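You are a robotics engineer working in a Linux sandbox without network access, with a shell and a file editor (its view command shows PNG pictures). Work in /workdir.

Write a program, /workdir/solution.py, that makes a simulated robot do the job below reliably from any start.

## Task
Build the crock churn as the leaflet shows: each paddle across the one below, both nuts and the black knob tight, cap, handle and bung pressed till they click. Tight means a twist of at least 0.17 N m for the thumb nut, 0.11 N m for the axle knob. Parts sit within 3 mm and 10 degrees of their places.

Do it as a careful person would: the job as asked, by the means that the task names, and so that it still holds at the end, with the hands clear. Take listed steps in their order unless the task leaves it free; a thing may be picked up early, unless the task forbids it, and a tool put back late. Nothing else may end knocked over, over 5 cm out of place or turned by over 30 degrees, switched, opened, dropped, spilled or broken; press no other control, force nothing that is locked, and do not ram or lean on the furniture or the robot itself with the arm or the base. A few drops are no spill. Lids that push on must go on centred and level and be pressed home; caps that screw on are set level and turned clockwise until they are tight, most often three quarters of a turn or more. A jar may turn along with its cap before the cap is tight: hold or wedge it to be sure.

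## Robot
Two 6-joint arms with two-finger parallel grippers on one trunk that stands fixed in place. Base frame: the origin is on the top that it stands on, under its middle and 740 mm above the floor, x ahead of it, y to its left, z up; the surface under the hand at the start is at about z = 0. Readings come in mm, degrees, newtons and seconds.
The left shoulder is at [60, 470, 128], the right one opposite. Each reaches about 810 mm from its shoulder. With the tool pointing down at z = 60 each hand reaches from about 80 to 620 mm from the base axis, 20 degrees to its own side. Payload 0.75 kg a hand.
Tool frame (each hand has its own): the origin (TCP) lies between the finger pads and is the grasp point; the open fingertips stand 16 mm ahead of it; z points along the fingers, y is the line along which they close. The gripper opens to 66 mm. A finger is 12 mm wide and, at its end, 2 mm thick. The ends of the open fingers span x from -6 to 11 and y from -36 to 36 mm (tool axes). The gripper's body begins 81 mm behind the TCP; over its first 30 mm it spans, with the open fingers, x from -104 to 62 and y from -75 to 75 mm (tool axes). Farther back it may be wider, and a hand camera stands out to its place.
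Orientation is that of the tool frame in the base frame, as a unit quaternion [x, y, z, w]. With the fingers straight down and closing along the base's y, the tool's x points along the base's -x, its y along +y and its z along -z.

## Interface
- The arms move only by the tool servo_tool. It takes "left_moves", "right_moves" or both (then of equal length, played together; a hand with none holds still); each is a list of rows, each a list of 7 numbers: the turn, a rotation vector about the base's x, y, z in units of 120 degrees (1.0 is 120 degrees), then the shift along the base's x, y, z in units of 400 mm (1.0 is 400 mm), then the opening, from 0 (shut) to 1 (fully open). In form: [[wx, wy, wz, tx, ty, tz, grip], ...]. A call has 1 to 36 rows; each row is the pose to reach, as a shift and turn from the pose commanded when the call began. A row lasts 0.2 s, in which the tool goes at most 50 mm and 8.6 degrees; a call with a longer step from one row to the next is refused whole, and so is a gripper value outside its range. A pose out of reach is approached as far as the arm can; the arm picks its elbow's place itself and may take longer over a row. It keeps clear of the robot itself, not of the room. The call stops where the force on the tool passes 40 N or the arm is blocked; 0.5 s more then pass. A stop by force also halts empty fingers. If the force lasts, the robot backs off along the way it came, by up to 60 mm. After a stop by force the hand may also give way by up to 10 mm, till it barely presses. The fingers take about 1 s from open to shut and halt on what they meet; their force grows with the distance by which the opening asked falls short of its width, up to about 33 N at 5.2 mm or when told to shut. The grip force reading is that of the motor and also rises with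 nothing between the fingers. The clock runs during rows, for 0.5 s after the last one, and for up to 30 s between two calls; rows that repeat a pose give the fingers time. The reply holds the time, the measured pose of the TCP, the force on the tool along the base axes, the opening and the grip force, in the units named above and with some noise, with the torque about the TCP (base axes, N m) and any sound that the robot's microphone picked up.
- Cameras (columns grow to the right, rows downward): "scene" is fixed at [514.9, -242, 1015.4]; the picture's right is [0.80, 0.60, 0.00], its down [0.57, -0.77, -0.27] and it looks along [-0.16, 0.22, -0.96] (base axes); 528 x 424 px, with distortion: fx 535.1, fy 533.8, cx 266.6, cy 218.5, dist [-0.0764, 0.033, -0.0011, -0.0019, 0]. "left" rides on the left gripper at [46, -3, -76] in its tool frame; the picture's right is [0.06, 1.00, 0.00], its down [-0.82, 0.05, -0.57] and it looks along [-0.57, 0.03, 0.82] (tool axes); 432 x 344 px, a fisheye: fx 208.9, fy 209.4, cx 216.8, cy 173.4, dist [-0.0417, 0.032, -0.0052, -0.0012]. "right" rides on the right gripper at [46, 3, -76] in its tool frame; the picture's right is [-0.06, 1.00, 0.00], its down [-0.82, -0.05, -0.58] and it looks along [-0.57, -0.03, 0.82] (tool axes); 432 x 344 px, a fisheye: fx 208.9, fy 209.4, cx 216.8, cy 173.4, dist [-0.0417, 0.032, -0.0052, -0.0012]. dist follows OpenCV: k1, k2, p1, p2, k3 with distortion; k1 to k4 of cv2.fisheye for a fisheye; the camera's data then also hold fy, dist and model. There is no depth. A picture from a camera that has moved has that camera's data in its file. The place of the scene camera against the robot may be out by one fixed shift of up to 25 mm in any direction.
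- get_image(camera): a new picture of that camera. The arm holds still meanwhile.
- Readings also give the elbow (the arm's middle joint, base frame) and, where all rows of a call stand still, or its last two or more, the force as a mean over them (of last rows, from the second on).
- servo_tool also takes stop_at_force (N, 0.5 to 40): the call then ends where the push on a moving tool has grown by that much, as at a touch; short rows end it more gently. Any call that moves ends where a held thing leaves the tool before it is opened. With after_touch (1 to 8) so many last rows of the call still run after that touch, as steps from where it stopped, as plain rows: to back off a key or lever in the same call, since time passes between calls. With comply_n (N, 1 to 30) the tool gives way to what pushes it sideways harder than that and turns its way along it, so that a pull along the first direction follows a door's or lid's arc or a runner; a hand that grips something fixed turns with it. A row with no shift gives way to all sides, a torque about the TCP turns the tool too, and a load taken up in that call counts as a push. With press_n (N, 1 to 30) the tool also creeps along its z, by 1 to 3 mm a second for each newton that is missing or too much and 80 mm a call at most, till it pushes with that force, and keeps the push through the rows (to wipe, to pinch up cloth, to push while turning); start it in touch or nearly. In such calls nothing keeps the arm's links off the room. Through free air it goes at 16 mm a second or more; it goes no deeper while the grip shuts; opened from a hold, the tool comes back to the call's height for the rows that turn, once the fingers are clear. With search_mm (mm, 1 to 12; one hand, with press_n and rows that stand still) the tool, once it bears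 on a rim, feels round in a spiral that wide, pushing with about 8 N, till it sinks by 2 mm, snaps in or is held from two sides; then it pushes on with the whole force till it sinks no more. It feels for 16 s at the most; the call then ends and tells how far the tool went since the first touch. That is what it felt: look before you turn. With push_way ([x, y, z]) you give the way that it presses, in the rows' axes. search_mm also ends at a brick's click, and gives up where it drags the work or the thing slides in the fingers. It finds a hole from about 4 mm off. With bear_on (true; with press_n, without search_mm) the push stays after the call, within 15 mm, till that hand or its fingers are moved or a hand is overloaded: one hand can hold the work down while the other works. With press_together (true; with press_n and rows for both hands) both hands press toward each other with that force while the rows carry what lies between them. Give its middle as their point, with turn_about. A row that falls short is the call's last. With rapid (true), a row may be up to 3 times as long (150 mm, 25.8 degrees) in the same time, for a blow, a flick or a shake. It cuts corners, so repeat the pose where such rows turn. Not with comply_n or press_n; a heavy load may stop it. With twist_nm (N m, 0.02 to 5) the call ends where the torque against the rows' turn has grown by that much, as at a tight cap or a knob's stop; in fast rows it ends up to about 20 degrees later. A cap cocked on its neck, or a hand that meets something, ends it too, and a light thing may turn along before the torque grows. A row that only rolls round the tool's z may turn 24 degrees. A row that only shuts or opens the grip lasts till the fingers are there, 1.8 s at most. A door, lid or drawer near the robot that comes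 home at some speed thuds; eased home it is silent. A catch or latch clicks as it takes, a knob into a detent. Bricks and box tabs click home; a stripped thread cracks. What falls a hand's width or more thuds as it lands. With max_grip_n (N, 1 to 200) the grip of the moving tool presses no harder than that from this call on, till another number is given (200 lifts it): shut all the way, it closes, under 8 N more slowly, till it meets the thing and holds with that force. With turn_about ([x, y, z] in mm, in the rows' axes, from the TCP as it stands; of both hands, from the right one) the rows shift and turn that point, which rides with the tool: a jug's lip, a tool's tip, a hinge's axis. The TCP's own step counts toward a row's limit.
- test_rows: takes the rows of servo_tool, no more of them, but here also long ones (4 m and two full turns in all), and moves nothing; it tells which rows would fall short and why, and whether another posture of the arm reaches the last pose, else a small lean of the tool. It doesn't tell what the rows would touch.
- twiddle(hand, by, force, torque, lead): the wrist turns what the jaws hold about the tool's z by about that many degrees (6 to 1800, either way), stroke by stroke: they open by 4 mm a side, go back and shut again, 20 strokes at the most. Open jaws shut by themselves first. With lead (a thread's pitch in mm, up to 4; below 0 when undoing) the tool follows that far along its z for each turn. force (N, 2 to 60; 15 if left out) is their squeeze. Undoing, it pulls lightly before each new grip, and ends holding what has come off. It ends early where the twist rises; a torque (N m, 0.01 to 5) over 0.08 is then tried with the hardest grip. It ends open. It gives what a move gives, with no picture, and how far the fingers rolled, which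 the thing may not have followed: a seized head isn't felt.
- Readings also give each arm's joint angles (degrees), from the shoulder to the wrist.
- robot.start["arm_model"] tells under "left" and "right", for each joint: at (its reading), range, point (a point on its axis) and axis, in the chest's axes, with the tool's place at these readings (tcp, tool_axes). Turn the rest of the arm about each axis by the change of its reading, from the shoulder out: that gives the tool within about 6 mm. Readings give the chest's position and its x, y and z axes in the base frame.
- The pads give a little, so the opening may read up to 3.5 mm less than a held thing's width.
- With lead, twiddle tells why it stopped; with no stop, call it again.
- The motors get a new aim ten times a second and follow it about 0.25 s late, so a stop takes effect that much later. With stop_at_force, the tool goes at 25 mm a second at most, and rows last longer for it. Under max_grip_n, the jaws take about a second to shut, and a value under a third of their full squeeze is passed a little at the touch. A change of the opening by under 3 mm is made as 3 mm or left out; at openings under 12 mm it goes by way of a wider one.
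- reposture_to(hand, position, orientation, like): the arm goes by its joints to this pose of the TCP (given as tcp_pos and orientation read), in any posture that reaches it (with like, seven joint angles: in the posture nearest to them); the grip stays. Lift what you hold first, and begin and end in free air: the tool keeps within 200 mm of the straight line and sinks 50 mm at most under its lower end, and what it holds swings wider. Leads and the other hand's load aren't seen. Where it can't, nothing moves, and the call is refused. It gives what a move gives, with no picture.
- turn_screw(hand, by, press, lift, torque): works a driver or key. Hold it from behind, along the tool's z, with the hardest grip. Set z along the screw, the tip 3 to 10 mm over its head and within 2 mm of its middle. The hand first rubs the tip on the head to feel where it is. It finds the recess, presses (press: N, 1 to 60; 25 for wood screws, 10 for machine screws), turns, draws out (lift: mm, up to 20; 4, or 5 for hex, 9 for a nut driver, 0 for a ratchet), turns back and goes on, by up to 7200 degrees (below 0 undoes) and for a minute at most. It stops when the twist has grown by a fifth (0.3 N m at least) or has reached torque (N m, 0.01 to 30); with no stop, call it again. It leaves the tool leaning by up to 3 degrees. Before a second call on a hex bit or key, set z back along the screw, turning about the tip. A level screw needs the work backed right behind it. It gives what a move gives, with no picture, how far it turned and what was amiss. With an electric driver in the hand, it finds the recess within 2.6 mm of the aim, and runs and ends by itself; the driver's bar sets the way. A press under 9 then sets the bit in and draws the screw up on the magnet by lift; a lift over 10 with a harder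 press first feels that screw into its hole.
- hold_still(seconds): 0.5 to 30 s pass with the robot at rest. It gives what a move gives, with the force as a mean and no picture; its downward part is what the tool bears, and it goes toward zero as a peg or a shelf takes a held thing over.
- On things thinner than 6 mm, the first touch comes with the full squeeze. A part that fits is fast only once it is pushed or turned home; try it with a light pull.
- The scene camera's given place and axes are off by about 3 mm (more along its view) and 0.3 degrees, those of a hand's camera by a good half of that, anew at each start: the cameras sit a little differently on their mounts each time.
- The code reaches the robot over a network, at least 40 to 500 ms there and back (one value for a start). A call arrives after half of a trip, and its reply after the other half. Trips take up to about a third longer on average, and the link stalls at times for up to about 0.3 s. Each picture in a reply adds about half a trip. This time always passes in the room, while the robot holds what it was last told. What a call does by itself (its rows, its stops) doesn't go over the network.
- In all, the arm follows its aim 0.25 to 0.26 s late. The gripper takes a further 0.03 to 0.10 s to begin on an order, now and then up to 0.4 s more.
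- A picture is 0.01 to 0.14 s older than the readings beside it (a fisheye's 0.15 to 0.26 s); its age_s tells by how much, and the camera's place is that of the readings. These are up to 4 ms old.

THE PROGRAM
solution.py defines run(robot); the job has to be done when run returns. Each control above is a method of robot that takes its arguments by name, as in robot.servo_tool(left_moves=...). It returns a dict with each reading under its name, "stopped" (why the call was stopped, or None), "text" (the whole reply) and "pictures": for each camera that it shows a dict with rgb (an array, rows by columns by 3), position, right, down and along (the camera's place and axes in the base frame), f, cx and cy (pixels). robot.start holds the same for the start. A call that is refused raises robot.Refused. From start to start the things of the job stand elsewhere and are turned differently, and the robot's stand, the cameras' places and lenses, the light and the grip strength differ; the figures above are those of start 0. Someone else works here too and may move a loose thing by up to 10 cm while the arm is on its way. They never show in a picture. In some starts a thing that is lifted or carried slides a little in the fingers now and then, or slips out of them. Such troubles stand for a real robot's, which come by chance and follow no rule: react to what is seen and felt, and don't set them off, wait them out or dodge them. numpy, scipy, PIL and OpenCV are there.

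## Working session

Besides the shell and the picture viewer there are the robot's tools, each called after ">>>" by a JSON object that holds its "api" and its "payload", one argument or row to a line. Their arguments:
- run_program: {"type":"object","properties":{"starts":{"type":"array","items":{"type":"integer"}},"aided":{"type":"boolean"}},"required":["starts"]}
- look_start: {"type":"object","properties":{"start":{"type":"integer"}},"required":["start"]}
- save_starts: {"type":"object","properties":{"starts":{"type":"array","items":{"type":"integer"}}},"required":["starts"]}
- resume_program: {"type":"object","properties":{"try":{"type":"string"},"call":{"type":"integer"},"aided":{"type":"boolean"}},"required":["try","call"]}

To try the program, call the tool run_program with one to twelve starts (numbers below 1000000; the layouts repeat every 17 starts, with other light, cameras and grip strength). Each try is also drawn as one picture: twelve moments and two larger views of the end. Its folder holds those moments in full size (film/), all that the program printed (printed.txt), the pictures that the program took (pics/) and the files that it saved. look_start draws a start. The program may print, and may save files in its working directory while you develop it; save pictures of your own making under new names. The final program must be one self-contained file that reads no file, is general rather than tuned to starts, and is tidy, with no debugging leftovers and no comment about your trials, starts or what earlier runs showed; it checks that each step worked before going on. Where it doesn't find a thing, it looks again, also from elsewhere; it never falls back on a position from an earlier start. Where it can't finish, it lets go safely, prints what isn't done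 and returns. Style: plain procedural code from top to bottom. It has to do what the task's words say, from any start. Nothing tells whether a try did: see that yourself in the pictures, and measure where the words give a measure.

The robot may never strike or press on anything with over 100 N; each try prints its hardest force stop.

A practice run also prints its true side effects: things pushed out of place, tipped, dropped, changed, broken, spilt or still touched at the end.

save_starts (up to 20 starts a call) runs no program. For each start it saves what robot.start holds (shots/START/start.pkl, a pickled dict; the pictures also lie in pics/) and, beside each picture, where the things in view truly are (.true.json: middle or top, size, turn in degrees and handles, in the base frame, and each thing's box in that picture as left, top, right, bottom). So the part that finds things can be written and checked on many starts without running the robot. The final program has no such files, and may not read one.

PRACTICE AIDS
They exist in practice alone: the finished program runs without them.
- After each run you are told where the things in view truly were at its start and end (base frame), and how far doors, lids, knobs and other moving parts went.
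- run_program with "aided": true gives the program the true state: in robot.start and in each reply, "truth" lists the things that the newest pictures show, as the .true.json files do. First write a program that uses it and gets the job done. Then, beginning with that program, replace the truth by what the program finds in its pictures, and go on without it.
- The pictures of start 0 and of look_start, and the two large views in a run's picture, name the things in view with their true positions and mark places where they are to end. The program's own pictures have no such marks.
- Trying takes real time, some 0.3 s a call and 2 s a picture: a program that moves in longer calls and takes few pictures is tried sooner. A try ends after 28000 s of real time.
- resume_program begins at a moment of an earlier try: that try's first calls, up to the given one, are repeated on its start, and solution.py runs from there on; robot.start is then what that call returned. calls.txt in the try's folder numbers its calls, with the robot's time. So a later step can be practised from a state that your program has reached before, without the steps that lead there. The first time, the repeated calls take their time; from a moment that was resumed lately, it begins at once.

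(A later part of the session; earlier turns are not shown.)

```bash
cd /workdir; cat src/10_motion.py src/20_vision.py
```

```text
from itertools import product

import numpy as np
from numpy.linalg import inv
import cv2
from scipy.spatial.transform import Rotation
from scipy.optimize import least_squares

HANDS = ('left', 'right')
UP = np.array([0., 0., 1.])
LINK_TO_TOOL = np.array([[0., 0, 1], [0, 1, 0], [-1, 0, 0]])
STICTION = np.radians([.33, .7, .45, .25, .2, .35])      # first guess of each joint's dead band
STIFFNESS = 160                                         # of shoulder and elbow, in N m a radian
S = {}                                                  # all that is known about this job


class Trouble(Exception):
    pass


def turn(w):
    return Rotation.from_rotvec(w).as_matrix()


def rotvec(R):
    return Rotation.from_matrix(R).as_rotvec()


def about(axis, a):
    c, s = np.cos(a), np.sin(a)
    i, j = (axis + 1) % 3, (axis + 2) % 3
    R = np.eye(3)
    R[i, i], R[i, j], R[j, i], R[j, j] = c, -s, s, c
    return R


def wrap(a, period=2 * np.pi):
    return (a + period / 2) % period - period / 2


def norm(v):
    return float(np.linalg.norm(v))


def first(pair):
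    return pair[0]


def new_arm(start, hand):
    model = start['arm_model'][hand]
    pts = np.array(model['point']) + start['chest position']
    tcp = np.array(model['tcp']) + start['chest position']
    S[hand] = dict(shoulder=pts[1], links=(norm(pts[3] - pts[1]), norm(pts[5] - pts[3]), norm(tcp - pts[5])),
                   grip=1., held=None, rest=None, lost=True, lag=np.column_stack([np.zeros(6), STICTION]),
                   lag_cov=np.array([np.diag([.015, d * .3]) ** 2 for d in STICTION]))
    S[hand]['q'] = S[hand]['aim'] = joints(hand, *read_pose(start, hand))


def read_pose(reply, hand):
    return np.array(reply[hand + '_tcp_pos'], float), Rotation.from_quat(reply[hand + '_orientation']).as_matrix()


def chain(hand, q):
    """Elbow, wrist, TCP and tool axes for the angles: azimuth, lift, bend, twist, pitch, roll."""
    upper, fore, tool = S[hand]['links']
    R = about(2, q[0]) @ about(1, -q[1])
    elbow = S[hand]['shoulder'] + upper * R[:, 0]
    R = R @ about(1, q[2])
    wrist = elbow + fore * R[:, 0]
    R = R @ about(0, q[3]) @ about(1, q[4]) @ about(0, q[5])
    return elbow, wrist, wrist + tool * R[:, 0], R @ LINK_TO_TOOL


def joints(hand, p, R):
    """Inverse of chain; a place out of reach gives a straight arm."""
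    upper, fore, tool = S[hand]['links']
    w = p - tool * R[:, 2] - S[hand]['shoulder']
    d = min(norm(w), upper + fore - 1e-3)
    azimuth = np.arctan2(w[1], w[0])
    lift = np.arctan2(w[2], np.hypot(w[0], w[1])) + np.arccos((upper ** 2 + d ** 2 - fore ** 2) / (2 * upper * d))
    bend = np.arccos((d ** 2 - upper ** 2 - fore ** 2) / (2 * upper * fore))
    W = (about(2, azimuth) @ about(1, bend - lift)).T @ R @ LINK_TO_TOOL.T
    return np.array([azimuth, lift, bend, np.arctan2(W[1, 0], -W[2, 0]), np.arccos(np.clip(W[0, 0], -1, 1)),
                     np.arctan2(W[0, 1], W[0, 2])])


def note(reply):
    S['reply'] = reply
    S['clicked'] = S.get('clicked') or any(word in str(reply.get('heard')) for word in ('click', 'snap'))
    for hand in HANDS:
        S[hand].update(q=joints(hand, *read_pose(reply, hand)), gap=reply[hand + '_finger_gap'])
    return reply


def fell_short(reply):
    return bool(reply['stopped']) or any('out of reach' in key for key in reply)


def grips_it(hand):
    width = S[hand]['held']['shape']['width']
    return S[hand]['gap'] > max(width - 6, width / 3)


def send(hand, aims, grips=None, **options):
    """Play joint aims as rows, in as many calls as they need."""
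    arm = S[hand]
    grips = [arm['grip']] * len(aims) if grips is None else grips
    rows, (p0, R0) = [], chain(hand, arm['aim'])[2:]
    for i, (aim, grip) in enumerate(zip(aims, grips)):
        p, R = chain(hand, aim)[2:]
        rows.append([*(rotvec(R @ R0.T) / np.radians(120)).tolist(), *((p - p0) / 400).tolist(), float(grip)])
        if i == len(aims) - 1 or len(rows) == 36 or np.abs(rows[-1][:6]).max() > .8:
            reply = note(S['robot'].servo_tool(**{hand + '_moves': rows}, **options))
            arm['aim'], arm['grip'], rows, p0, R0 = aim, grip, [], p, R
            if fell_short(reply):
                lose_aim(hand)
                break
    if arm['held'] and not grips_it(hand):
        raise Trouble('the %s slipped out of the fingers' % arm['held']['name'])
    return reply


def lose_aim(hand):
    """After a call that moved the aim by itself, it is known only roughly until the next reposture."""
    S[hand].update(aim=S[hand]['q'].copy(), lost=True, rest=None)


def reposture(hand, q):
    """Go by the joints to q, in free air. From then on the commanded pose is known exactly."""
    arm = S[hand]
    aim = q + arm['lag'][:, 0]
    p, R = chain(hand, aim)[2:]
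    reply = note(S['robot'].reposture_to(hand=hand, position=p.tolist(), orientation=Rotation.from_matrix(R).as_quat().tolist()))
    arm['aim'], arm['lost'], arm['rest'] = aim, False, None
    if fell_short(reply):
        lose_aim(hand)
    return reply


def learn_lag(hand, lag, way, travel):
    """A moving joint trails its aim by an offset plus a dead band; keep both up to date."""
    arm = S[hand]
    if np.abs(lag - arm['lag'][:, 0] - way * arm['lag'][:, 1]).max() > np.radians(2.2):
        return
    for j in range(6):
        cov = arm['lag_cov'][j]
        cov += np.diag([2e-4 + (.003, .04, .04, .003, .005, .003)[j] * travel, 1e-4 + .002 * travel]) ** 2
        if way[j]:
            H = np.array([1., way[j]])
            gain = cov @ H / (H @ cov @ H + 1.6e-3 ** 2)
            arm['lag'][j] += gain * (lag[j] - H @ arm['lag'][j])
            cov -= np.outer(gain, H @ cov)
    arm['lag'][:, 0] = np.clip(arm['lag'][:, 0], -.045, .045)
    arm['lag'][:, 1] = np.clip(arm['lag'][:, 1], .3 * STICTION, 2 * STICTION)


def follow(hand, path, learn=True, grip=None, shift=0., **options):
    """Take the joints along a path, leading each by its dead band in the way it is to go, then ease the lead."""
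    arm = S[hand]
    start = arm['q']
    lead, at, way, aims, arm['rest'] = arm['aim'] - start + shift, start.copy(), np.zeros(6), [], None
    for q in path:
        moves = np.abs(q - at) > np.radians([.03, .03, .05, .1, .1, .15])
        way[moves] = np.sign(q - at)[moves]
        at[moves] = q[moves]
        lead[moves] = (arm['lag'][:, 0] + way * arm['lag'][:, 1])[moves]
        aims.append(at + lead)
    aims = spaced(hand, aims)
    aims += aims[-1:] * 2 + [aims[-1] - .7 * way * arm['lag'][:, 1]]
    reply = send(hand, aims, None if grip is None else [grip] * len(aims), **options)
    if learn and not arm['lost']:
        learn_lag(hand, aims[-2] - arm['q'], way * (np.abs(arm['q'] - start) > np.array([.012, .012, .012, .004, .004, .004])), np.abs(path[-1] - start)[1:3].max())
    return reply


def spaced(hand, aims):
    """Put in more rows where a step would be too long."""
    out, last = [], S[hand]['aim']
    for aim in aims:
        (p0, R0), (p1, R1) = chain(hand, last)[2:], chain(hand, aim)[2:]
        n = int(max(norm(p1 - p0) / 46, np.degrees(norm(rotvec(R1 @ R0.T))) / 8.2)) + 1
        out += [last + (aim - last) * (i + 1) / n for i in range(n)]
        last = aim
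    return out


def eased(n):
    parts = np.ones(n) if n < 3 else np.r_[.5, np.ones(n - 1), .5]
    return np.cumsum(parts) / parts.sum()


def line(hand, q0, q1, step):
    """Joint path that takes the TCP straight from q0 to q1, easing in and out."""
    (p0, R0), (p1, R1) = chain(hand, q0)[2:], chain(hand, q1)[2:]
    swing = max(abs(q1[5] - q0[5] - q1[0] + q0[0]), norm(rotvec(R1 @ R0.T)))
    n = int(max(norm(p1 - p0) / step, np.degrees(swing) / 7.5)) + 1
    return [joints(hand, p0 + f * (p1 - p0), chain(hand, q0 + f * (q1 - q0))[3]) for f in eased(n)]


def arc(hand, q0, q1, step):
    """Joint path on which all joints turn evenly."""
    ends = [chain(hand, q0 + f * (q1 - q0))[2:] for f in np.linspace(0, 1, 7)]
    n = max(max(norm(b[0] - a[0]) / step, np.degrees(norm(rotvec(b[1] @ a[1].T))) / 7.5) for a, b in zip(ends, ends[1:]))
    return [q0 + f * (q1 - q0) for f in eased(int(6 * n) + 1)]


# ---------------------------------------------------------------- pictures and edge fits

def pose(p=(0, 0, 0), R=np.eye(3)):
    T = np.eye(4)
    T[:3, :3], T[:3, 3] = R, p
    return T


def flat(x=0., y=0., z=0., yaw=0.):
    return pose((x, y, z), about(2, yaw))


def apply(T, P):
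    return np.asarray(P, float) @ T[:3, :3].T + T[:3, 3]


def yaw_of(T):
    return np.arctan2(T[1, 0], T[0, 0])


def nudged(T, d):
    """T shifted by d[:3] and turned by d[3:], both in its own axes."""
    return T @ pose(d[:3], turn(d[3:]))


def apart(A, B):
    """The nudge that takes A to B."""
    D = inv(A) @ B
    return np.r_[D[:3, 3], rotvec(D[:3, :3])]


def camera_pose(pic):
    return pose(pic['position'], Rotation.from_matrix(np.column_stack([pic['right'], pic['down'], pic['along']])).as_matrix())


def pixels(view, X):
    """Pixels of points given in the camera's axes."""
    k, x, y, z = view['dist'], X[..., 0], X[..., 1], X[..., 2]
    if view['model'] == 'fisheye':
        r = np.hypot(x, y) + 1e-9
        t = np.arctan2(r, z)
        t2 = t * t
        s = t * (1 + t2 * (k[0] + t2 * (k[1] + t2 * (k[2] + t2 * k[3])))) / r
        a, b = x * s, y * s
    else:
        x, y = x / z, y / z
        r = x * x + y * y
        s = 1 + r * (k[0] + r * (k[1] + r * k[4]))
        a, b = x * s + 2 * k[2] * x * y + k[3] * (r + 2 * x * x), y * s + k[2] * (r + 2 * y * y) + 2 * k[3] * x * y
    return np.stack([view['f'] * a + view['cx'], view['fy'] * b + view['cy']], -1)


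def sample(image, uv, how=cv2.INTER_LINEAR):
    uv = np.asarray(uv, np.float32)
    if uv.ndim == 2:
        return sample(image, uv[None], how)[0] if len(uv) else np.zeros((0,) + image.shape[2:])
    return cv2.remap(image, uv[..., 0], uv[..., 1], how)


def as_view(pic):
    """A picture with a mask of where the lens shows anything."""
    lit = cv2.blur(pic['rgb'].max(2), (5, 5)) > 6
    v, u = np.indices(lit.shape)
    out = np.hypot(u - pic['cx'], v - pic['cy'])
    clear = (out < np.percentile(out[lit], 99.5) - 4) | (pic['model'] != 'fisheye')
    clear[:4] = clear[-4:] = clear[:, :4] = clear[:, -4:] = False
    return dict(pic, image=pic['rgb'].astype(np.float32), clear=clear.astype(np.uint8))


def finger_lines(gap, side):
    """Corners of a finger's outline as its camera sees it: outer ridge, tip, inner edge."""
    return np.array([(15.7, 17.7, -20), (8.5, 2.3, 16), (8.5, 0, 16), (-1.15, 0, 16), (-18.5, 4.9, -30)]) * (1, side, 1) + (
        0, side * gap / 2, 0)


def hide_fingers(view, mount, gap):
    for side in (-1, 1):
        c = finger_lines(gap, side)
        c = np.vstack([c[0] + (8, side * 70, -12), c[0] + (8, side * 3, -12), c, c[4] + (c[4] - c[3]) * .9])
        uv = pixels(view, apply(inv(mount), np.vstack([np.linspace(a, b, 6) for a, b in zip(c, c[1:])])))
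        far = view['cx'] + side * 400
        uv = np.vstack([(far, uv[0, 1]), uv, (uv[-1, 0], 400), (far, 400)]).round().astype(np.int32)
        cv2.fillPoly(view['clear'], [uv], 0)
        cv2.polylines(view['clear'], [uv], True, 0, 5)


def rod(r, z0, z1, x=0., y=0., bore=0., rims=2):
    return dict(at=np.array([x, y]), r=r, z=(z0, z1), bore=bore, rims=rims)


def block(hx, hy, z0, z1, x=0., y=0.):
    return dict(at=np.array([x, y]), half=np.array([hx, hy]), z=(z0, z1))


def ring(r, z, x=0., y=0.):
    """Edge points of a level circle: place and tangent."""
    a = np.linspace(0, 2 * np.pi, int(8 + 2.2 * r), endpoint=False)
    return np.column_stack([x + r * np.cos(a), y + r * np.sin(a), z + 0 * a, -np.sin(a), np.cos(a), 0 * a])


def stroke(a, b):
    a, b = np.array(a, float), np.array(b, float)
    n = max(1, int(norm(b - a) / 2.6))
    return np.column_stack([a + np.outer((np.arange(n) + .5) / n, b - a), np.tile((b - a) / norm(b - a), (n, 1))])


def frame(hx, hy, z, x=0., y=0.):
    c = [(x + i * hx, y + j * hy, z) for i, j in ((-1, -1), (1, -1), (1, 1), (-1, 1))]
    return np.vstack([stroke(c[i - 1], c[i]) for i in range(4)])


def shaded(solids, P, eye):
    """Which of the points P the solids hide from the eye."""
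    D, out = eye - P + 1e-9, np.zeros(len(P), bool)
    for s in solids:
        ends = (np.array([s['z'][0] + .15, s['z'][1] - .15])[:, None] - P[:, 2]) / D[:, 2]
        t0, t1 = np.maximum(ends.min(0), 0), np.minimum(ends.max(0), 1)
        p, d = P[:, :2] - s['at'], D[:, :2]
        if 'r' in s:
            nearest = np.clip(-(p * d).sum(1) / (d * d).sum(1), t0, t1)
            far = [np.hypot(*(p + t[:, None] * d).T) for t in (nearest, t0, t1)]
            out |= (t0 < t1) & (far[0] < s['r'] - .15) & (np.maximum(far[1], far[2]) > s['bore'] + .15 * (s['bore'] > 0))
        else:
            ends = (np.array([-1, 1])[:, None, None] * (s['half'] - .15) - p) / d
            out |= np.maximum(t0, ends.min(0).max(1)) < np.minimum(t1, ends.max(0).min(1))
    return out


def outline(shape, eye):
    """The edges of a shape that can be seen from the eye, given in the shape's own axes."""
    edges = list(shape.get('marks', []))
    for s in shape['solids']:
        (x, y), (z0, z1) = s['at'], s['z']
        if 'r' in s:
            edges += [ring(s['r'], z, x, y) for z in s['z'][:s['rims']]] + ([ring(s['bore'], z1, x, y)] if s['bore'] else [])
            d = eye[:2] - s['at']
            sides = [np.arctan2(d[1], d[0]) + i * np.arccos(s['r'] / norm(d)) for i in (-1, 1) if norm(d) > 1.2 * s['r']]
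            corners = [s['at'] + s['r'] * np.array([np.cos(a), np.sin(a)]) for a in sides]
        else:
            edges += [frame(*s['half'], z, x, y) for z in s['z']]
            corners = [s['at'] + s['half'] * (i, j) for i in (-1, 1) for j in (-1, 1)]
        edges += [stroke((*c, z0), (*c, z1))[1::2] for c in corners]
    E = np.vstack(edges)
    return E[~shaded(shape['solids'] + shape.get('unseen', []), E[:, :3], eye)]


def seen_edges(view, shape, T, others=()):
    """Edge points of a shape at T (camera axes) that nothing hides, with their pixels and normals in the picture."""
    E = outline(shape, inv(T)[:3, 3])
    for other, U in others:
        E = E[~shaded(other['solids'] + other.get('unseen', []), apply(inv(U) @ T, E[:, :3]), inv(U)[:3, 3])]
    uv = pixels(view, apply(T, E[:, :3]))
    along = pixels(view, apply(T, E[:, :3] + .1 * E[:, 3:])) - uv
    normal = along[:, ::-1] * (1, -1) / (np.linalg.norm(along, axis=1)[:, None] + 1e-12)
    ok = sample(view['clear'], uv, cv2.INTER_NEAREST) > 0
    return E[ok, :3], uv[ok], normal[ok]


def nearest_edges(view, uv, normal, reach):
    """How far along each normal the picture's edge lies, and how strong it is."""
    s = np.arange(-np.ceil(reach) - 1, np.ceil(reach) + 1.1, .5)
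    line = uv[:, None] + s[:, None] * normal[:, None]
    side = .8 * normal[:, None, ::-1] * (1, -1)
    profile = sum(sample(view['image'], line + i * side, cv2.INTER_CUBIC) for i in (-1, 0, 1)) / 3
    g = np.linalg.norm(profile[:, 2:] - profile[:, :-2], axis=2)
    peak = (g[:, 1:-1] >= g[:, :-2]) & (g[:, 1:-1] > g[:, 2:])
    worth = np.where(peak, np.sqrt(g[:, 1:-1]) * np.exp(-.5 * (s[2:-2] / reach) ** 2), 0)
    i, k = worth.argmax(1) + 1, np.arange(len(uv))
    a, b, c = g[k, i - 1], g[k, i], g[k, i + 1]
    return s[i + 1] + .25 * np.clip((a - c) / (a - 2 * b + c - 1e-9), -2, 2), b * (worth.max(1) > 0)


def fit(view, shape, T, spread, others=(), reaches=(4, 3, 2, 1.5, 1.2), prior=None):
    """Fit a shape to the picture from T (camera axes). spread is how far it may be from the prior pose, per
    axis of nudged. Gives the pose, what the picture tells about it, and the share of its edges that were met."""
    prior = T if prior is None else prior
    stiff = np.diag(1 / np.square(spread)) if np.ndim(spread) == 1 else inv(spread)
    for reach in reaches:
        P, uv, normal = seen_edges(view, shape, T, others)
        if len(P) < 8:
            return T, np.zeros((6, 6)), 0.
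        off, strength = nearest_edges(view, uv, normal, reach)
        J = np.column_stack([((pixels(view, apply(nudged(T, d), P)) - uv) * normal).sum(1) / 1e-3 for d in np.eye(6) * 1e-3])
        d, back = np.zeros(6), apart(T, prior)
        for _ in range(6):
            w = np.clip((strength - 5) / 25, 0, 1) / (1 + ((off - J @ d) / (.25 * reach)) ** 2) / .5 ** 2
            told = J.T @ (J * w[:, None])
            d = np.linalg.solve(told + stiff, J.T @ (w * off) + stiff @ back)
        T = nudged(T, d)
    met = np.clip((strength - 5) / 10, 0, 1) * np.exp(-.5 * ((off - J @ d) / .6) ** 2)
    return T, told, float(met.sum() / (len(met) + 5))


def ortho(view, C, centre, half, step):
    """The picture laid on the level plane through centre, and where it is clear. Rows run along y."""
    g = np.arange(-half, half + 1) * step
    X = apply(inv(C), centre + np.stack([*np.meshgrid(g, g), np.zeros((len(g), len(g)))], -1))
    uv = pixels(view, X)
    return sample(view['image'], uv), sample(view['clear'], uv, cv2.INTER_NEAREST) * (X[..., 2] > 0)


def tiles(T, half, radius):
    """The middles of squares, at most radius from middle to edge, that cover a rectangle round T."""
    return apply(T, [(x, y, 0) for x, y in product(*[np.linspace(-h, h, 2 * int(h / radius) + 3)[1::2] for h in half])])


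def search(view, C, shape, guess, radius, yaws, most=3):
    """The likeliest places of an upright shape within radius of the guess, by the run of its edges."""
    eye, centre = C[:3, 3], guess[:3, 3] + shape['face'] * UP
    grain = norm(eye - centre) / view['f']
    step = max(.8 * grain, shape['size'] / 45)
    kernels = []
    for yaw in yaws:
        T = flat(*guess[:3, 3], yaw)
        E = outline(shape, apply(inv(T), eye))
        a, b = [(eye + (P - eye) * (centre[2] - eye[2]) / (P[:, 2:] - eye[2]) - centre)[:, :2] / step
                for P in (apply(T, E[:, :3]), apply(T, E[:, :3] + E[:, 3:]))]
        kernels.append((a.round().astype(int), np.round(np.arctan2(*(b - a).T[::-1]) * 12 / np.pi).astype(int) % 12))
    n, rim = int(radius / step) + 1, max(np.abs(k[0]).max() for k in kernels)
    image, clear = ortho(view, C, centre, n + rim, step)
    gx, gy = [cv2.Sobel(image, cv2.CV_32F, *d) * grain / step / 8 for d in ((1, 0), (0, 1))]
    c, s = (gy * gy - gx * gx).sum(2), -2 * (gx * gy).sum(2)
    runs = [np.sqrt(np.maximum(c * np.cos(a) + s * np.sin(a) - .5 * np.hypot(c, s), 0) * 2) for a in np.arange(12) * np.pi / 6]
    runs = [np.where(clear, g / (g + 10), .2).astype(np.float32) for g in runs]
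    score = np.array([sum(runs[k][rim + y:rim + y + 2 * n + 1, rim + x:rim + x + 2 * n + 1] for (x, y), k in zip(*kernel))
                      / len(kernel[1]) for kernel in kernels])
    best, found = score.max(0), []
    for _ in range(most):
        y, x = np.unravel_index(best.argmax(), best.shape)
        if best[y, x] > 0:
            found.append((float(best[y, x]), flat(*(guess[:3, 3] + step * np.array([x - n, y - n, 0])),
                                                  yaws[score[:, y, x].argmax()])))
        cv2.circle(best, (int(x), int(y)), int(10 / step) + 1, 0, -1)
    return found
```

```bash
cd /workdir; cat src/30_shapes.py src/40_world.py
```

```text
# ---------------------------------------------------------------- the things, in mm, each standing on z = 0
# solids and marks give edges, unseen only hides them, bulk is what the hand must keep off; period is the turn after
# which the thing looks the same; width, floor and jaws tell how it is gripped: how wide it is there, how low the
# fingertips may go, and along which of its directions (degrees) the jaws may close. tint bounds the top's log
# brightness, redness and yellowness against the board's, and the log brightness of its middle against the rest.

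ANY = range(0, 360, 15)
BOARD = np.array([368.5, 144])
LUGS = [stroke((s * x0, y0, 84), (s * x1, y1, 84)) for s in (-1, 1)
        for x0, y0, x1, y1 in ((79.7, -9.8, 79.7, 9.8), (60, -9.8, 79.7, -9.8), (60, 9.8, 79.7, 9.8))]
BLADES = [block(16.2, 2.8, 0, 11.6, x) for x in (-27.3, 27.3)]
TEETH = [stroke(about(2, a) @ (10, s * .9, 11.6), about(2, a) @ (15.3, s * .6, 11.6)) for a in np.radians(range(18, 360, 36)) for s in (-1, 1)]
SHEET = [(-210, -96.3, 3.7), (210, -96.3, 3.7), (210, 55.7, 264.5), (-210, 55.7, 264.5)]
BORED = (-1, -.2, -.3, -9), (1, .25, .7, -.35)
SHAPES = dict(
    crock=dict(solids=[rod(2.2, 84, 104, x) for x in (-70, 70)],
               marks=[ring(58.3, 84), ring(49.8, 84), ring(10.8, 22.5), ring(4, 22.5)] + LUGS,
               unseen=[rod(57.5, 0, 83.5, bore=50.5)] + [block(10, 9.3, 76, 83.5, x) for x in (-69, 69)],
               face=84, size=80, period=180),
    shaft=dict(solids=[rod(8.8, 15, 18), block(5, 5, 18, 96.5), rod(2.7, 98.5, 108)],
               bulk=[rod(9, 0, 18), rod(7.1, 18, 98), rod(2.7, 98, 108)],
               face=55, size=9, top=108, period=90, width=10, floor=76, jaws=(0, 90, 180, 270)),
    paddle=dict(solids=[rod(12, 0, 12.4)] + BLADES, marks=[frame(5.2, 5.2, 12.4)],
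                face=12, size=44, top=12.4, period=180, width=24, floor=0, jaws=np.arange(0, 360, 7.5), beside=BLADES,
                ends=[dict(at=(x, 0), width=5.6, jaws=(90, 270), beside=[rod(12, 0, 12.4)]) for x in (-32, 32)]),
    plate=dict(solids=[block(83, 59, 0, 9.7), rod(12.9, 9.7, 21.4, 0, -37.1, 9.25), rod(4.5, 9.7, 31, 0, 45.5), rod(2.1, 31, 40.8, 0, 45.5)],
               marks=[ring(7.65, 9.7), ring(3.55, 9.7, -70), ring(3.55, 9.7, 70)],
               face=10, size=100, top=21.4, period=360, width=26, floor=10, at=(0, -37.1), jaws=[a for a in ANY if 45 <= a % 180 <= 135]),
    nut=dict(solids=[rod(12.1, 2.3, 11.8)], marks=[ring(3.3, 11.8)], tint=BORED,
             face=12, size=12, period=0, width=24.5, top=12, floor=0, jaws=ANY),
    pinion=dict(solids=[], marks=[ring(9.6, 11.6), frame(5.3, 5.3, 11.6)] + TEETH, unseen=[rod(14, 0, 11.5)], bulk=[rod(15, 0, 12)],
                tint=BORED, spins=(0, -15, 15), face=12, size=15, top=12, period=180, width=28, floor=0, jaws=range(0, 360, 36)),
    cap=dict(solids=[rod(8.6, 0, 10, rims=1)], marks=[ring(7.7, 13.7)], unseen=[rod(7.5, 10, 13.5)],
             tint=((-1, .22, -.3, -.2), (.3, 2, .15, .3)), face=13, size=9, top=14, period=0, width=17.5, floor=0, jaws=ANY),
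    wheel=dict(solids=[rod(10.8, 7.8, 21.8, bore=5.45), rod(2.7, 7.8, 20.4, 0, 23.7)], marks=[ring(29.25, 7.8)],
               unseen=[rod(34, 0, 7.7)], bulk=[rod(35, 0, 8), rod(11, 8, 22), rod(3, 8, 21, 0, 23.7)], spins=(0, -10, 10, -20, 20),
               face=8, size=35, top=22, period=360, width=21.6, floor=8, jaws=np.arange(22.5, 360, 45), beside=[rod(7, 8, 21, 0, 23.7)],
               ends=[dict(width=21.6, jaws=ANY)]),
    knob=dict(solids=[rod(11.9, .5, 11.9)], tint=((-3, -.2, -.3, -.15), (.05, .08, -.02, .2)),
              face=12, size=12, period=0, width=24, top=12, floor=0, jaws=ANY),
    handle=dict(solids=[rod(7.8, 0, 38, rims=1)], marks=[ring(8.3, 48.5)], unseen=[rod(9, 41, 47)], bulk=[rod(9.5, 0, 50)],
                tint=((.05, -.15, -.08, -.15), (.6, .12, .25, .15)), face=25, size=9.5, top=50, period=0, width=18, floor=24, jaws=ANY),
    bung=dict(solids=[rod(7.9, 0, 9.6), rod(11.9, 9.6, 19)], marks=[ring(10, 21)], unseen=[rod(9.8, 19, 20.8)],
              tint=((0, -.07, .02, -.15), (.5, .15, .3, .15)), face=19, size=12, top=21, period=0, width=24, floor=10, jaws=ANY),
    leaflet=dict(solids=[], marks=[stroke(SHEET[i - 1], SHEET[i])[::3] for i in range(4)],
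                 bulk=[dict(block(210, 78, 0, 265, 0, -18.5), slope=1.72)], face=100, size=230, period=360),
    board=dict(solids=[], marks=[frame(*BOARD, 0)[::3]], face=0, size=250, period=180),
    headroom=dict(solids=[block(*BOARD, 0, 110)], size=400),
    socket=dict(solids=[rod(14, 0, 14)], size=14), rack=dict(solids=[block(60, 59, -12, 0)], size=84))
STANDS = dict(shaft='socket', plate='rack')             # what these parts stand on at first
FINGERS = dict(solids=[], marks=[stroke(c[i], c[i + 1]) for c in (finger_lines(66, -1), finger_lines(66, 1)) for i in (0, 2, 3)])


# ---------------------------------------------------------------- where arms, cameras and things truly are
# One Kalman filter holds, for each arm, 6 joint offsets and 3 sags; then 6 errors of the scene camera; then the
# churn's x, y and yaw, and the height of the board.

SLOT = dict(left=0, right=9, scene=18, churn=24)
LOOSE = np.array([4, 4, .3, .003, .003, .12])          # how far a lying thing may be from where it was last seen
FIXED = np.array([.1, .1, .15, .002, .002, .002])
ARM_DOUBT = np.radians([.6, .9, .7, 2.5, 2, 3, .9, .7, .7])
GOOD = .42                                             # share of its edges that a thing must show


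def start_filter(start):
    S['x'] = np.r_[np.zeros(27), 10.]
    S['cov'] = np.diag(np.r_[ARM_DOUBT / 9, ARM_DOUBT / 9, 14, 14, 14, .006, .006, .006, 50, 50, .3, 1.5] ** 2)
    for hand in HANDS:
        pic = start['pictures'][hand]
        given = inv(pose(*read_pose(start, hand))) @ camera_pose(pic)
        T, _, score = fit(as_view(pic), FINGERS, inv(given), np.array([1.5, 1.5, 2, .002, .002, .002]), reaches=(8, 6, 4, 3, 2, 1.5))
        S[hand].update(mount=inv(T) if score > .6 else given, last_look=S[hand]['q'])


def flex(hand, q, x=None):
    """True joint angles less the read ones."""
    x = (S['x'] if x is None else x)[SLOT[hand]:]
    a, b, c = np.cos([q[1], q[2] - q[1], q[2] - q[1] + q[4]])
    return x[:6] + np.array([0, -x[6] * (.6 * a + .35 * b + .08 * c), x[7] * (.8 * b + .2 * c), 0, x[8] * c, 0])


def tool(hand, q=None, x=None):
    q = S[hand]['q'] if q is None else q
    return pose(*chain(hand, q + flex(hand, q, x))[2:])


def reading_for(hand, T):
    """The joint readings at which the tool truly is at T."""
    q = joints(hand, T[:3, 3], T[:3, :3])
    return q - flex(hand, q - flex(hand, q))


def camera(view, x=None):
    x, name = S['x'] if x is None else x, view['name']
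    if name == 'scene':
        return nudged(camera_pose(view), x[SLOT['scene']:SLOT['churn']])
    return tool(name, view['q'], x) @ S[name]['mount']


def base(x=None):
    x, y, yaw, z = (S['x'] if x is None else x)[SLOT['churn']:]
    return flat(x, y, z, yaw)


def board(x=None):
    return flat(z=base(x)[2, 3])


def loosen(mm):
    """The crock stands loose: allow for its having been pushed so far."""
    i = SLOT['churn'] + np.arange(3)
    S['cov'][i, i] += np.square([mm, mm, mm / 70])


def look(name, reply=None):
    reply = reply or S['robot'].get_image(camera=name)
    view = dict(as_view(reply['pictures'][name]), name=name)
    if name != 'scene':
        arm, i = S[name], SLOT[name] + np.arange(6)
        hide_fingers(view, arm['mount'], arm['gap'] + 1.5 * bool(arm['held']))
        S['cov'][i, i] += (.002 * min(np.abs(arm['q'] - arm['last_look'])[:5].max(), .5) * np.array([.5, .5, .7, 1, 1, 1])) ** 2
        view['q'] = arm['last_look'] = arm['q']
    return view


def part(name, k=0):
    return [t for t in S['things'] if t['name'] == name][k]


def lying(name):
    return [t for t in S['things'] if t['name'] == name and t['state'] == 'lying']


def where(thing, x=None):
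    """A thing's pose: in a hand, on the churn, or lying on the board."""
    if thing['state'] == 'held':
        return tool(thing['hand'], x=x) @ thing['pose']
    return (base(x) if thing['state'] == 'built' else board(x)) @ thing['pose']


def hiders(view, but):
    C = inv(camera(view))
    return [(t['shape'], C @ where(t)) for t in S['things'] if t['shape'] is not but['shape'] and t['state'] in ('held', 'built')]


def measure(view, thing, spread, guess=None, learn=True, shape=None, **how):
    """Fit a thing where it is expected, within spread, and let the filter learn from it. Gives its pose and a score."""
    x, P = S['x'], S['cov']
    T0 = inv(camera(view)) @ where(thing)
    J = np.column_stack([apart(T0, inv(camera(view, x + e)) @ where(thing, x + e)) / 1e-5 for e in np.eye(len(x)) * 1e-5])
    cov = J @ P @ J.T + np.diag(np.square(spread))
    T, told, score = fit(view, shape or thing['shape'], T0 if guess is None else inv(camera(view)) @ guess, cov,
                         hiders(view, thing), prior=T0, **how)
    if learn and score > GOOD:
        gain = P @ J.T @ inv(cov)
        S['x'] = x + gain @ apart(T0, T)
        P = P - gain @ (cov - inv(told + inv(cov))) @ gain.T
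        S['cov'] = (P + P.T) / 2
    return camera(view) @ T, score


def yaws_near(shape, yaw, span):
    """The turns worth trying for a shape, within span degrees of yaw."""
    span = min(span, shape['period'] / 2)
    return yaw + np.radians(np.linspace(-span, span, 2 * int(span / min(170 / shape['size'], 12)) + 1))


def in_sight(view, thing, W):
    """The share of a thing's edges that the view would show if it stood at W."""
    T, shape = inv(camera(view)) @ W, thing['shape']
    return len(seen_edges(view, shape, T, hiders(view, thing))[0]) / len(outline(shape, inv(T)[:3, 3])) * (T[2, 3] > 0)


def see_landmark(view, radius=0):
    """Measure the crock, or the plate once it covers it; where it is not as expected, search ever wider."""
    mark, best = S['landmark'], (0, None, S['cov'].copy())
    for radius, span, slack, shown, enough in ((radius, 8, 0, .1, .68), (14, 10, 8, .15, .5), (110, 45, 50, .4, 0)):
        W = where(mark)
        loosen(slack)
        found = search(view, camera(view), mark['shape'], W, radius, yaws_near(mark['shape'], yaw_of(W), span), 2) if radius else []
        for guess in [None] + [T for _, T in found]:
            T, score = measure(view, mark, FIXED, guess, learn=False)
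            if score > (max(best[0] + .08, .52) if slack else best[0]) and in_sight(view, mark, T) > shown:
                best = score, guess, S['cov'].copy()
        if best[0] > enough:
            break
    S['cov'] = best[2]
    return measure(view, mark, FIXED, best[1])[1] if best[0] else 0


def spun(shape):
    """The turns that a thing may have made unnoticed."""
    return [flat(yaw=a) for a in np.radians(shape.get('spins', [0]))]


def see_lying(view, thing, radius, span):
    """Find a lying thing again within radius and span (degrees) of where it was; true if it was found."""
    W, shape, was = where(thing), thing['shape'], thing['pose']
    tries = []
    for _, T in search(view, camera(view), shape, W, radius, yaws_near(shape, yaw_of(W), span)):
        thing['pose'] = flat(T[0, 3], T[1, 3], was[2, 3], yaw_of(T))
        tries.append((measure(view, thing, LOOSE, learn=False)[1], thing['pose']))
    score, thing['pose'] = max(tries + [(0, was)], key=first)
    if score < GOOD:
        thing['pose'] = was
        return False
    T, score = measure(view, thing, LOOSE)
    thing['pose'] = flat(T[0, 3], T[1, 3], was[2, 3], yaw_of(T))
    thing['score'] = score
    return True


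def see_held(view, thing, spread):
    """Measure how a thing sits in the fingers, even if it has slid there. spread is given along the tool's axes."""
    eye = inv(tool(thing['hand'], view['q'])) @ camera(view)

    def tried(G, reaches=(6, 4, 3, 2, 1.5, 1.2)):
        A = np.kron(np.eye(2), G[:3, :3].T)
        A[:3, 3:] = np.cross(G[:3, :3].T @ (PINCH - G[:3, 3]), G[:3, :3]).T
        T, _, score = fit(view, thing['shape'], inv(eye) @ G, A @ np.diag(np.square(spread)) @ A.T, reaches=reaches)
        off = apart(thing['pose'], eye @ T)
        return score - .02 * min(norm(off[:3]) + 12 * norm(off[3:]), 4), score, eye @ T
    best = max([tried(thing['pose'], (2, 1.5, 1.2))] + [tried(thing['pose'] @ U) for U in spun(thing['shape'])], key=first)
    if best[1] < GOOD + .04:
        slides = [pose(PINCH + (x, 0, z), about(1, a)) @ pose(-PINCH) for x, z, a in product((-4, 0, 4), (-4, 0, 5), np.linspace(-.54, .54, 7))]
        best = max(best, *(tried(U @ thing['pose']) for U in slides), key=first)
    if best[1] > GOOD:
        thing['pose'] = best[2]
    return best[1]


def see_built(view, thing, spread):
    """Measure how a part stands in the churn."""
    def tried(U):
        return measure(view, dict(thing, pose=thing['pose'] @ U), spread, learn=False)[::-1]
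    score, T = max(map(tried, spun(thing['shape'])), key=first)
    if score < GOOD + .1:
        shifts = [flat(x, y) for x, y in product((-1.7 * spread[0], 0, 1.7 * spread[0]), repeat=2)]
        score, T = max((score, T), *map(tried, shifts), key=first)
    if score > GOOD:
        thing['pose'] = inv(base()) @ T
    return score
```

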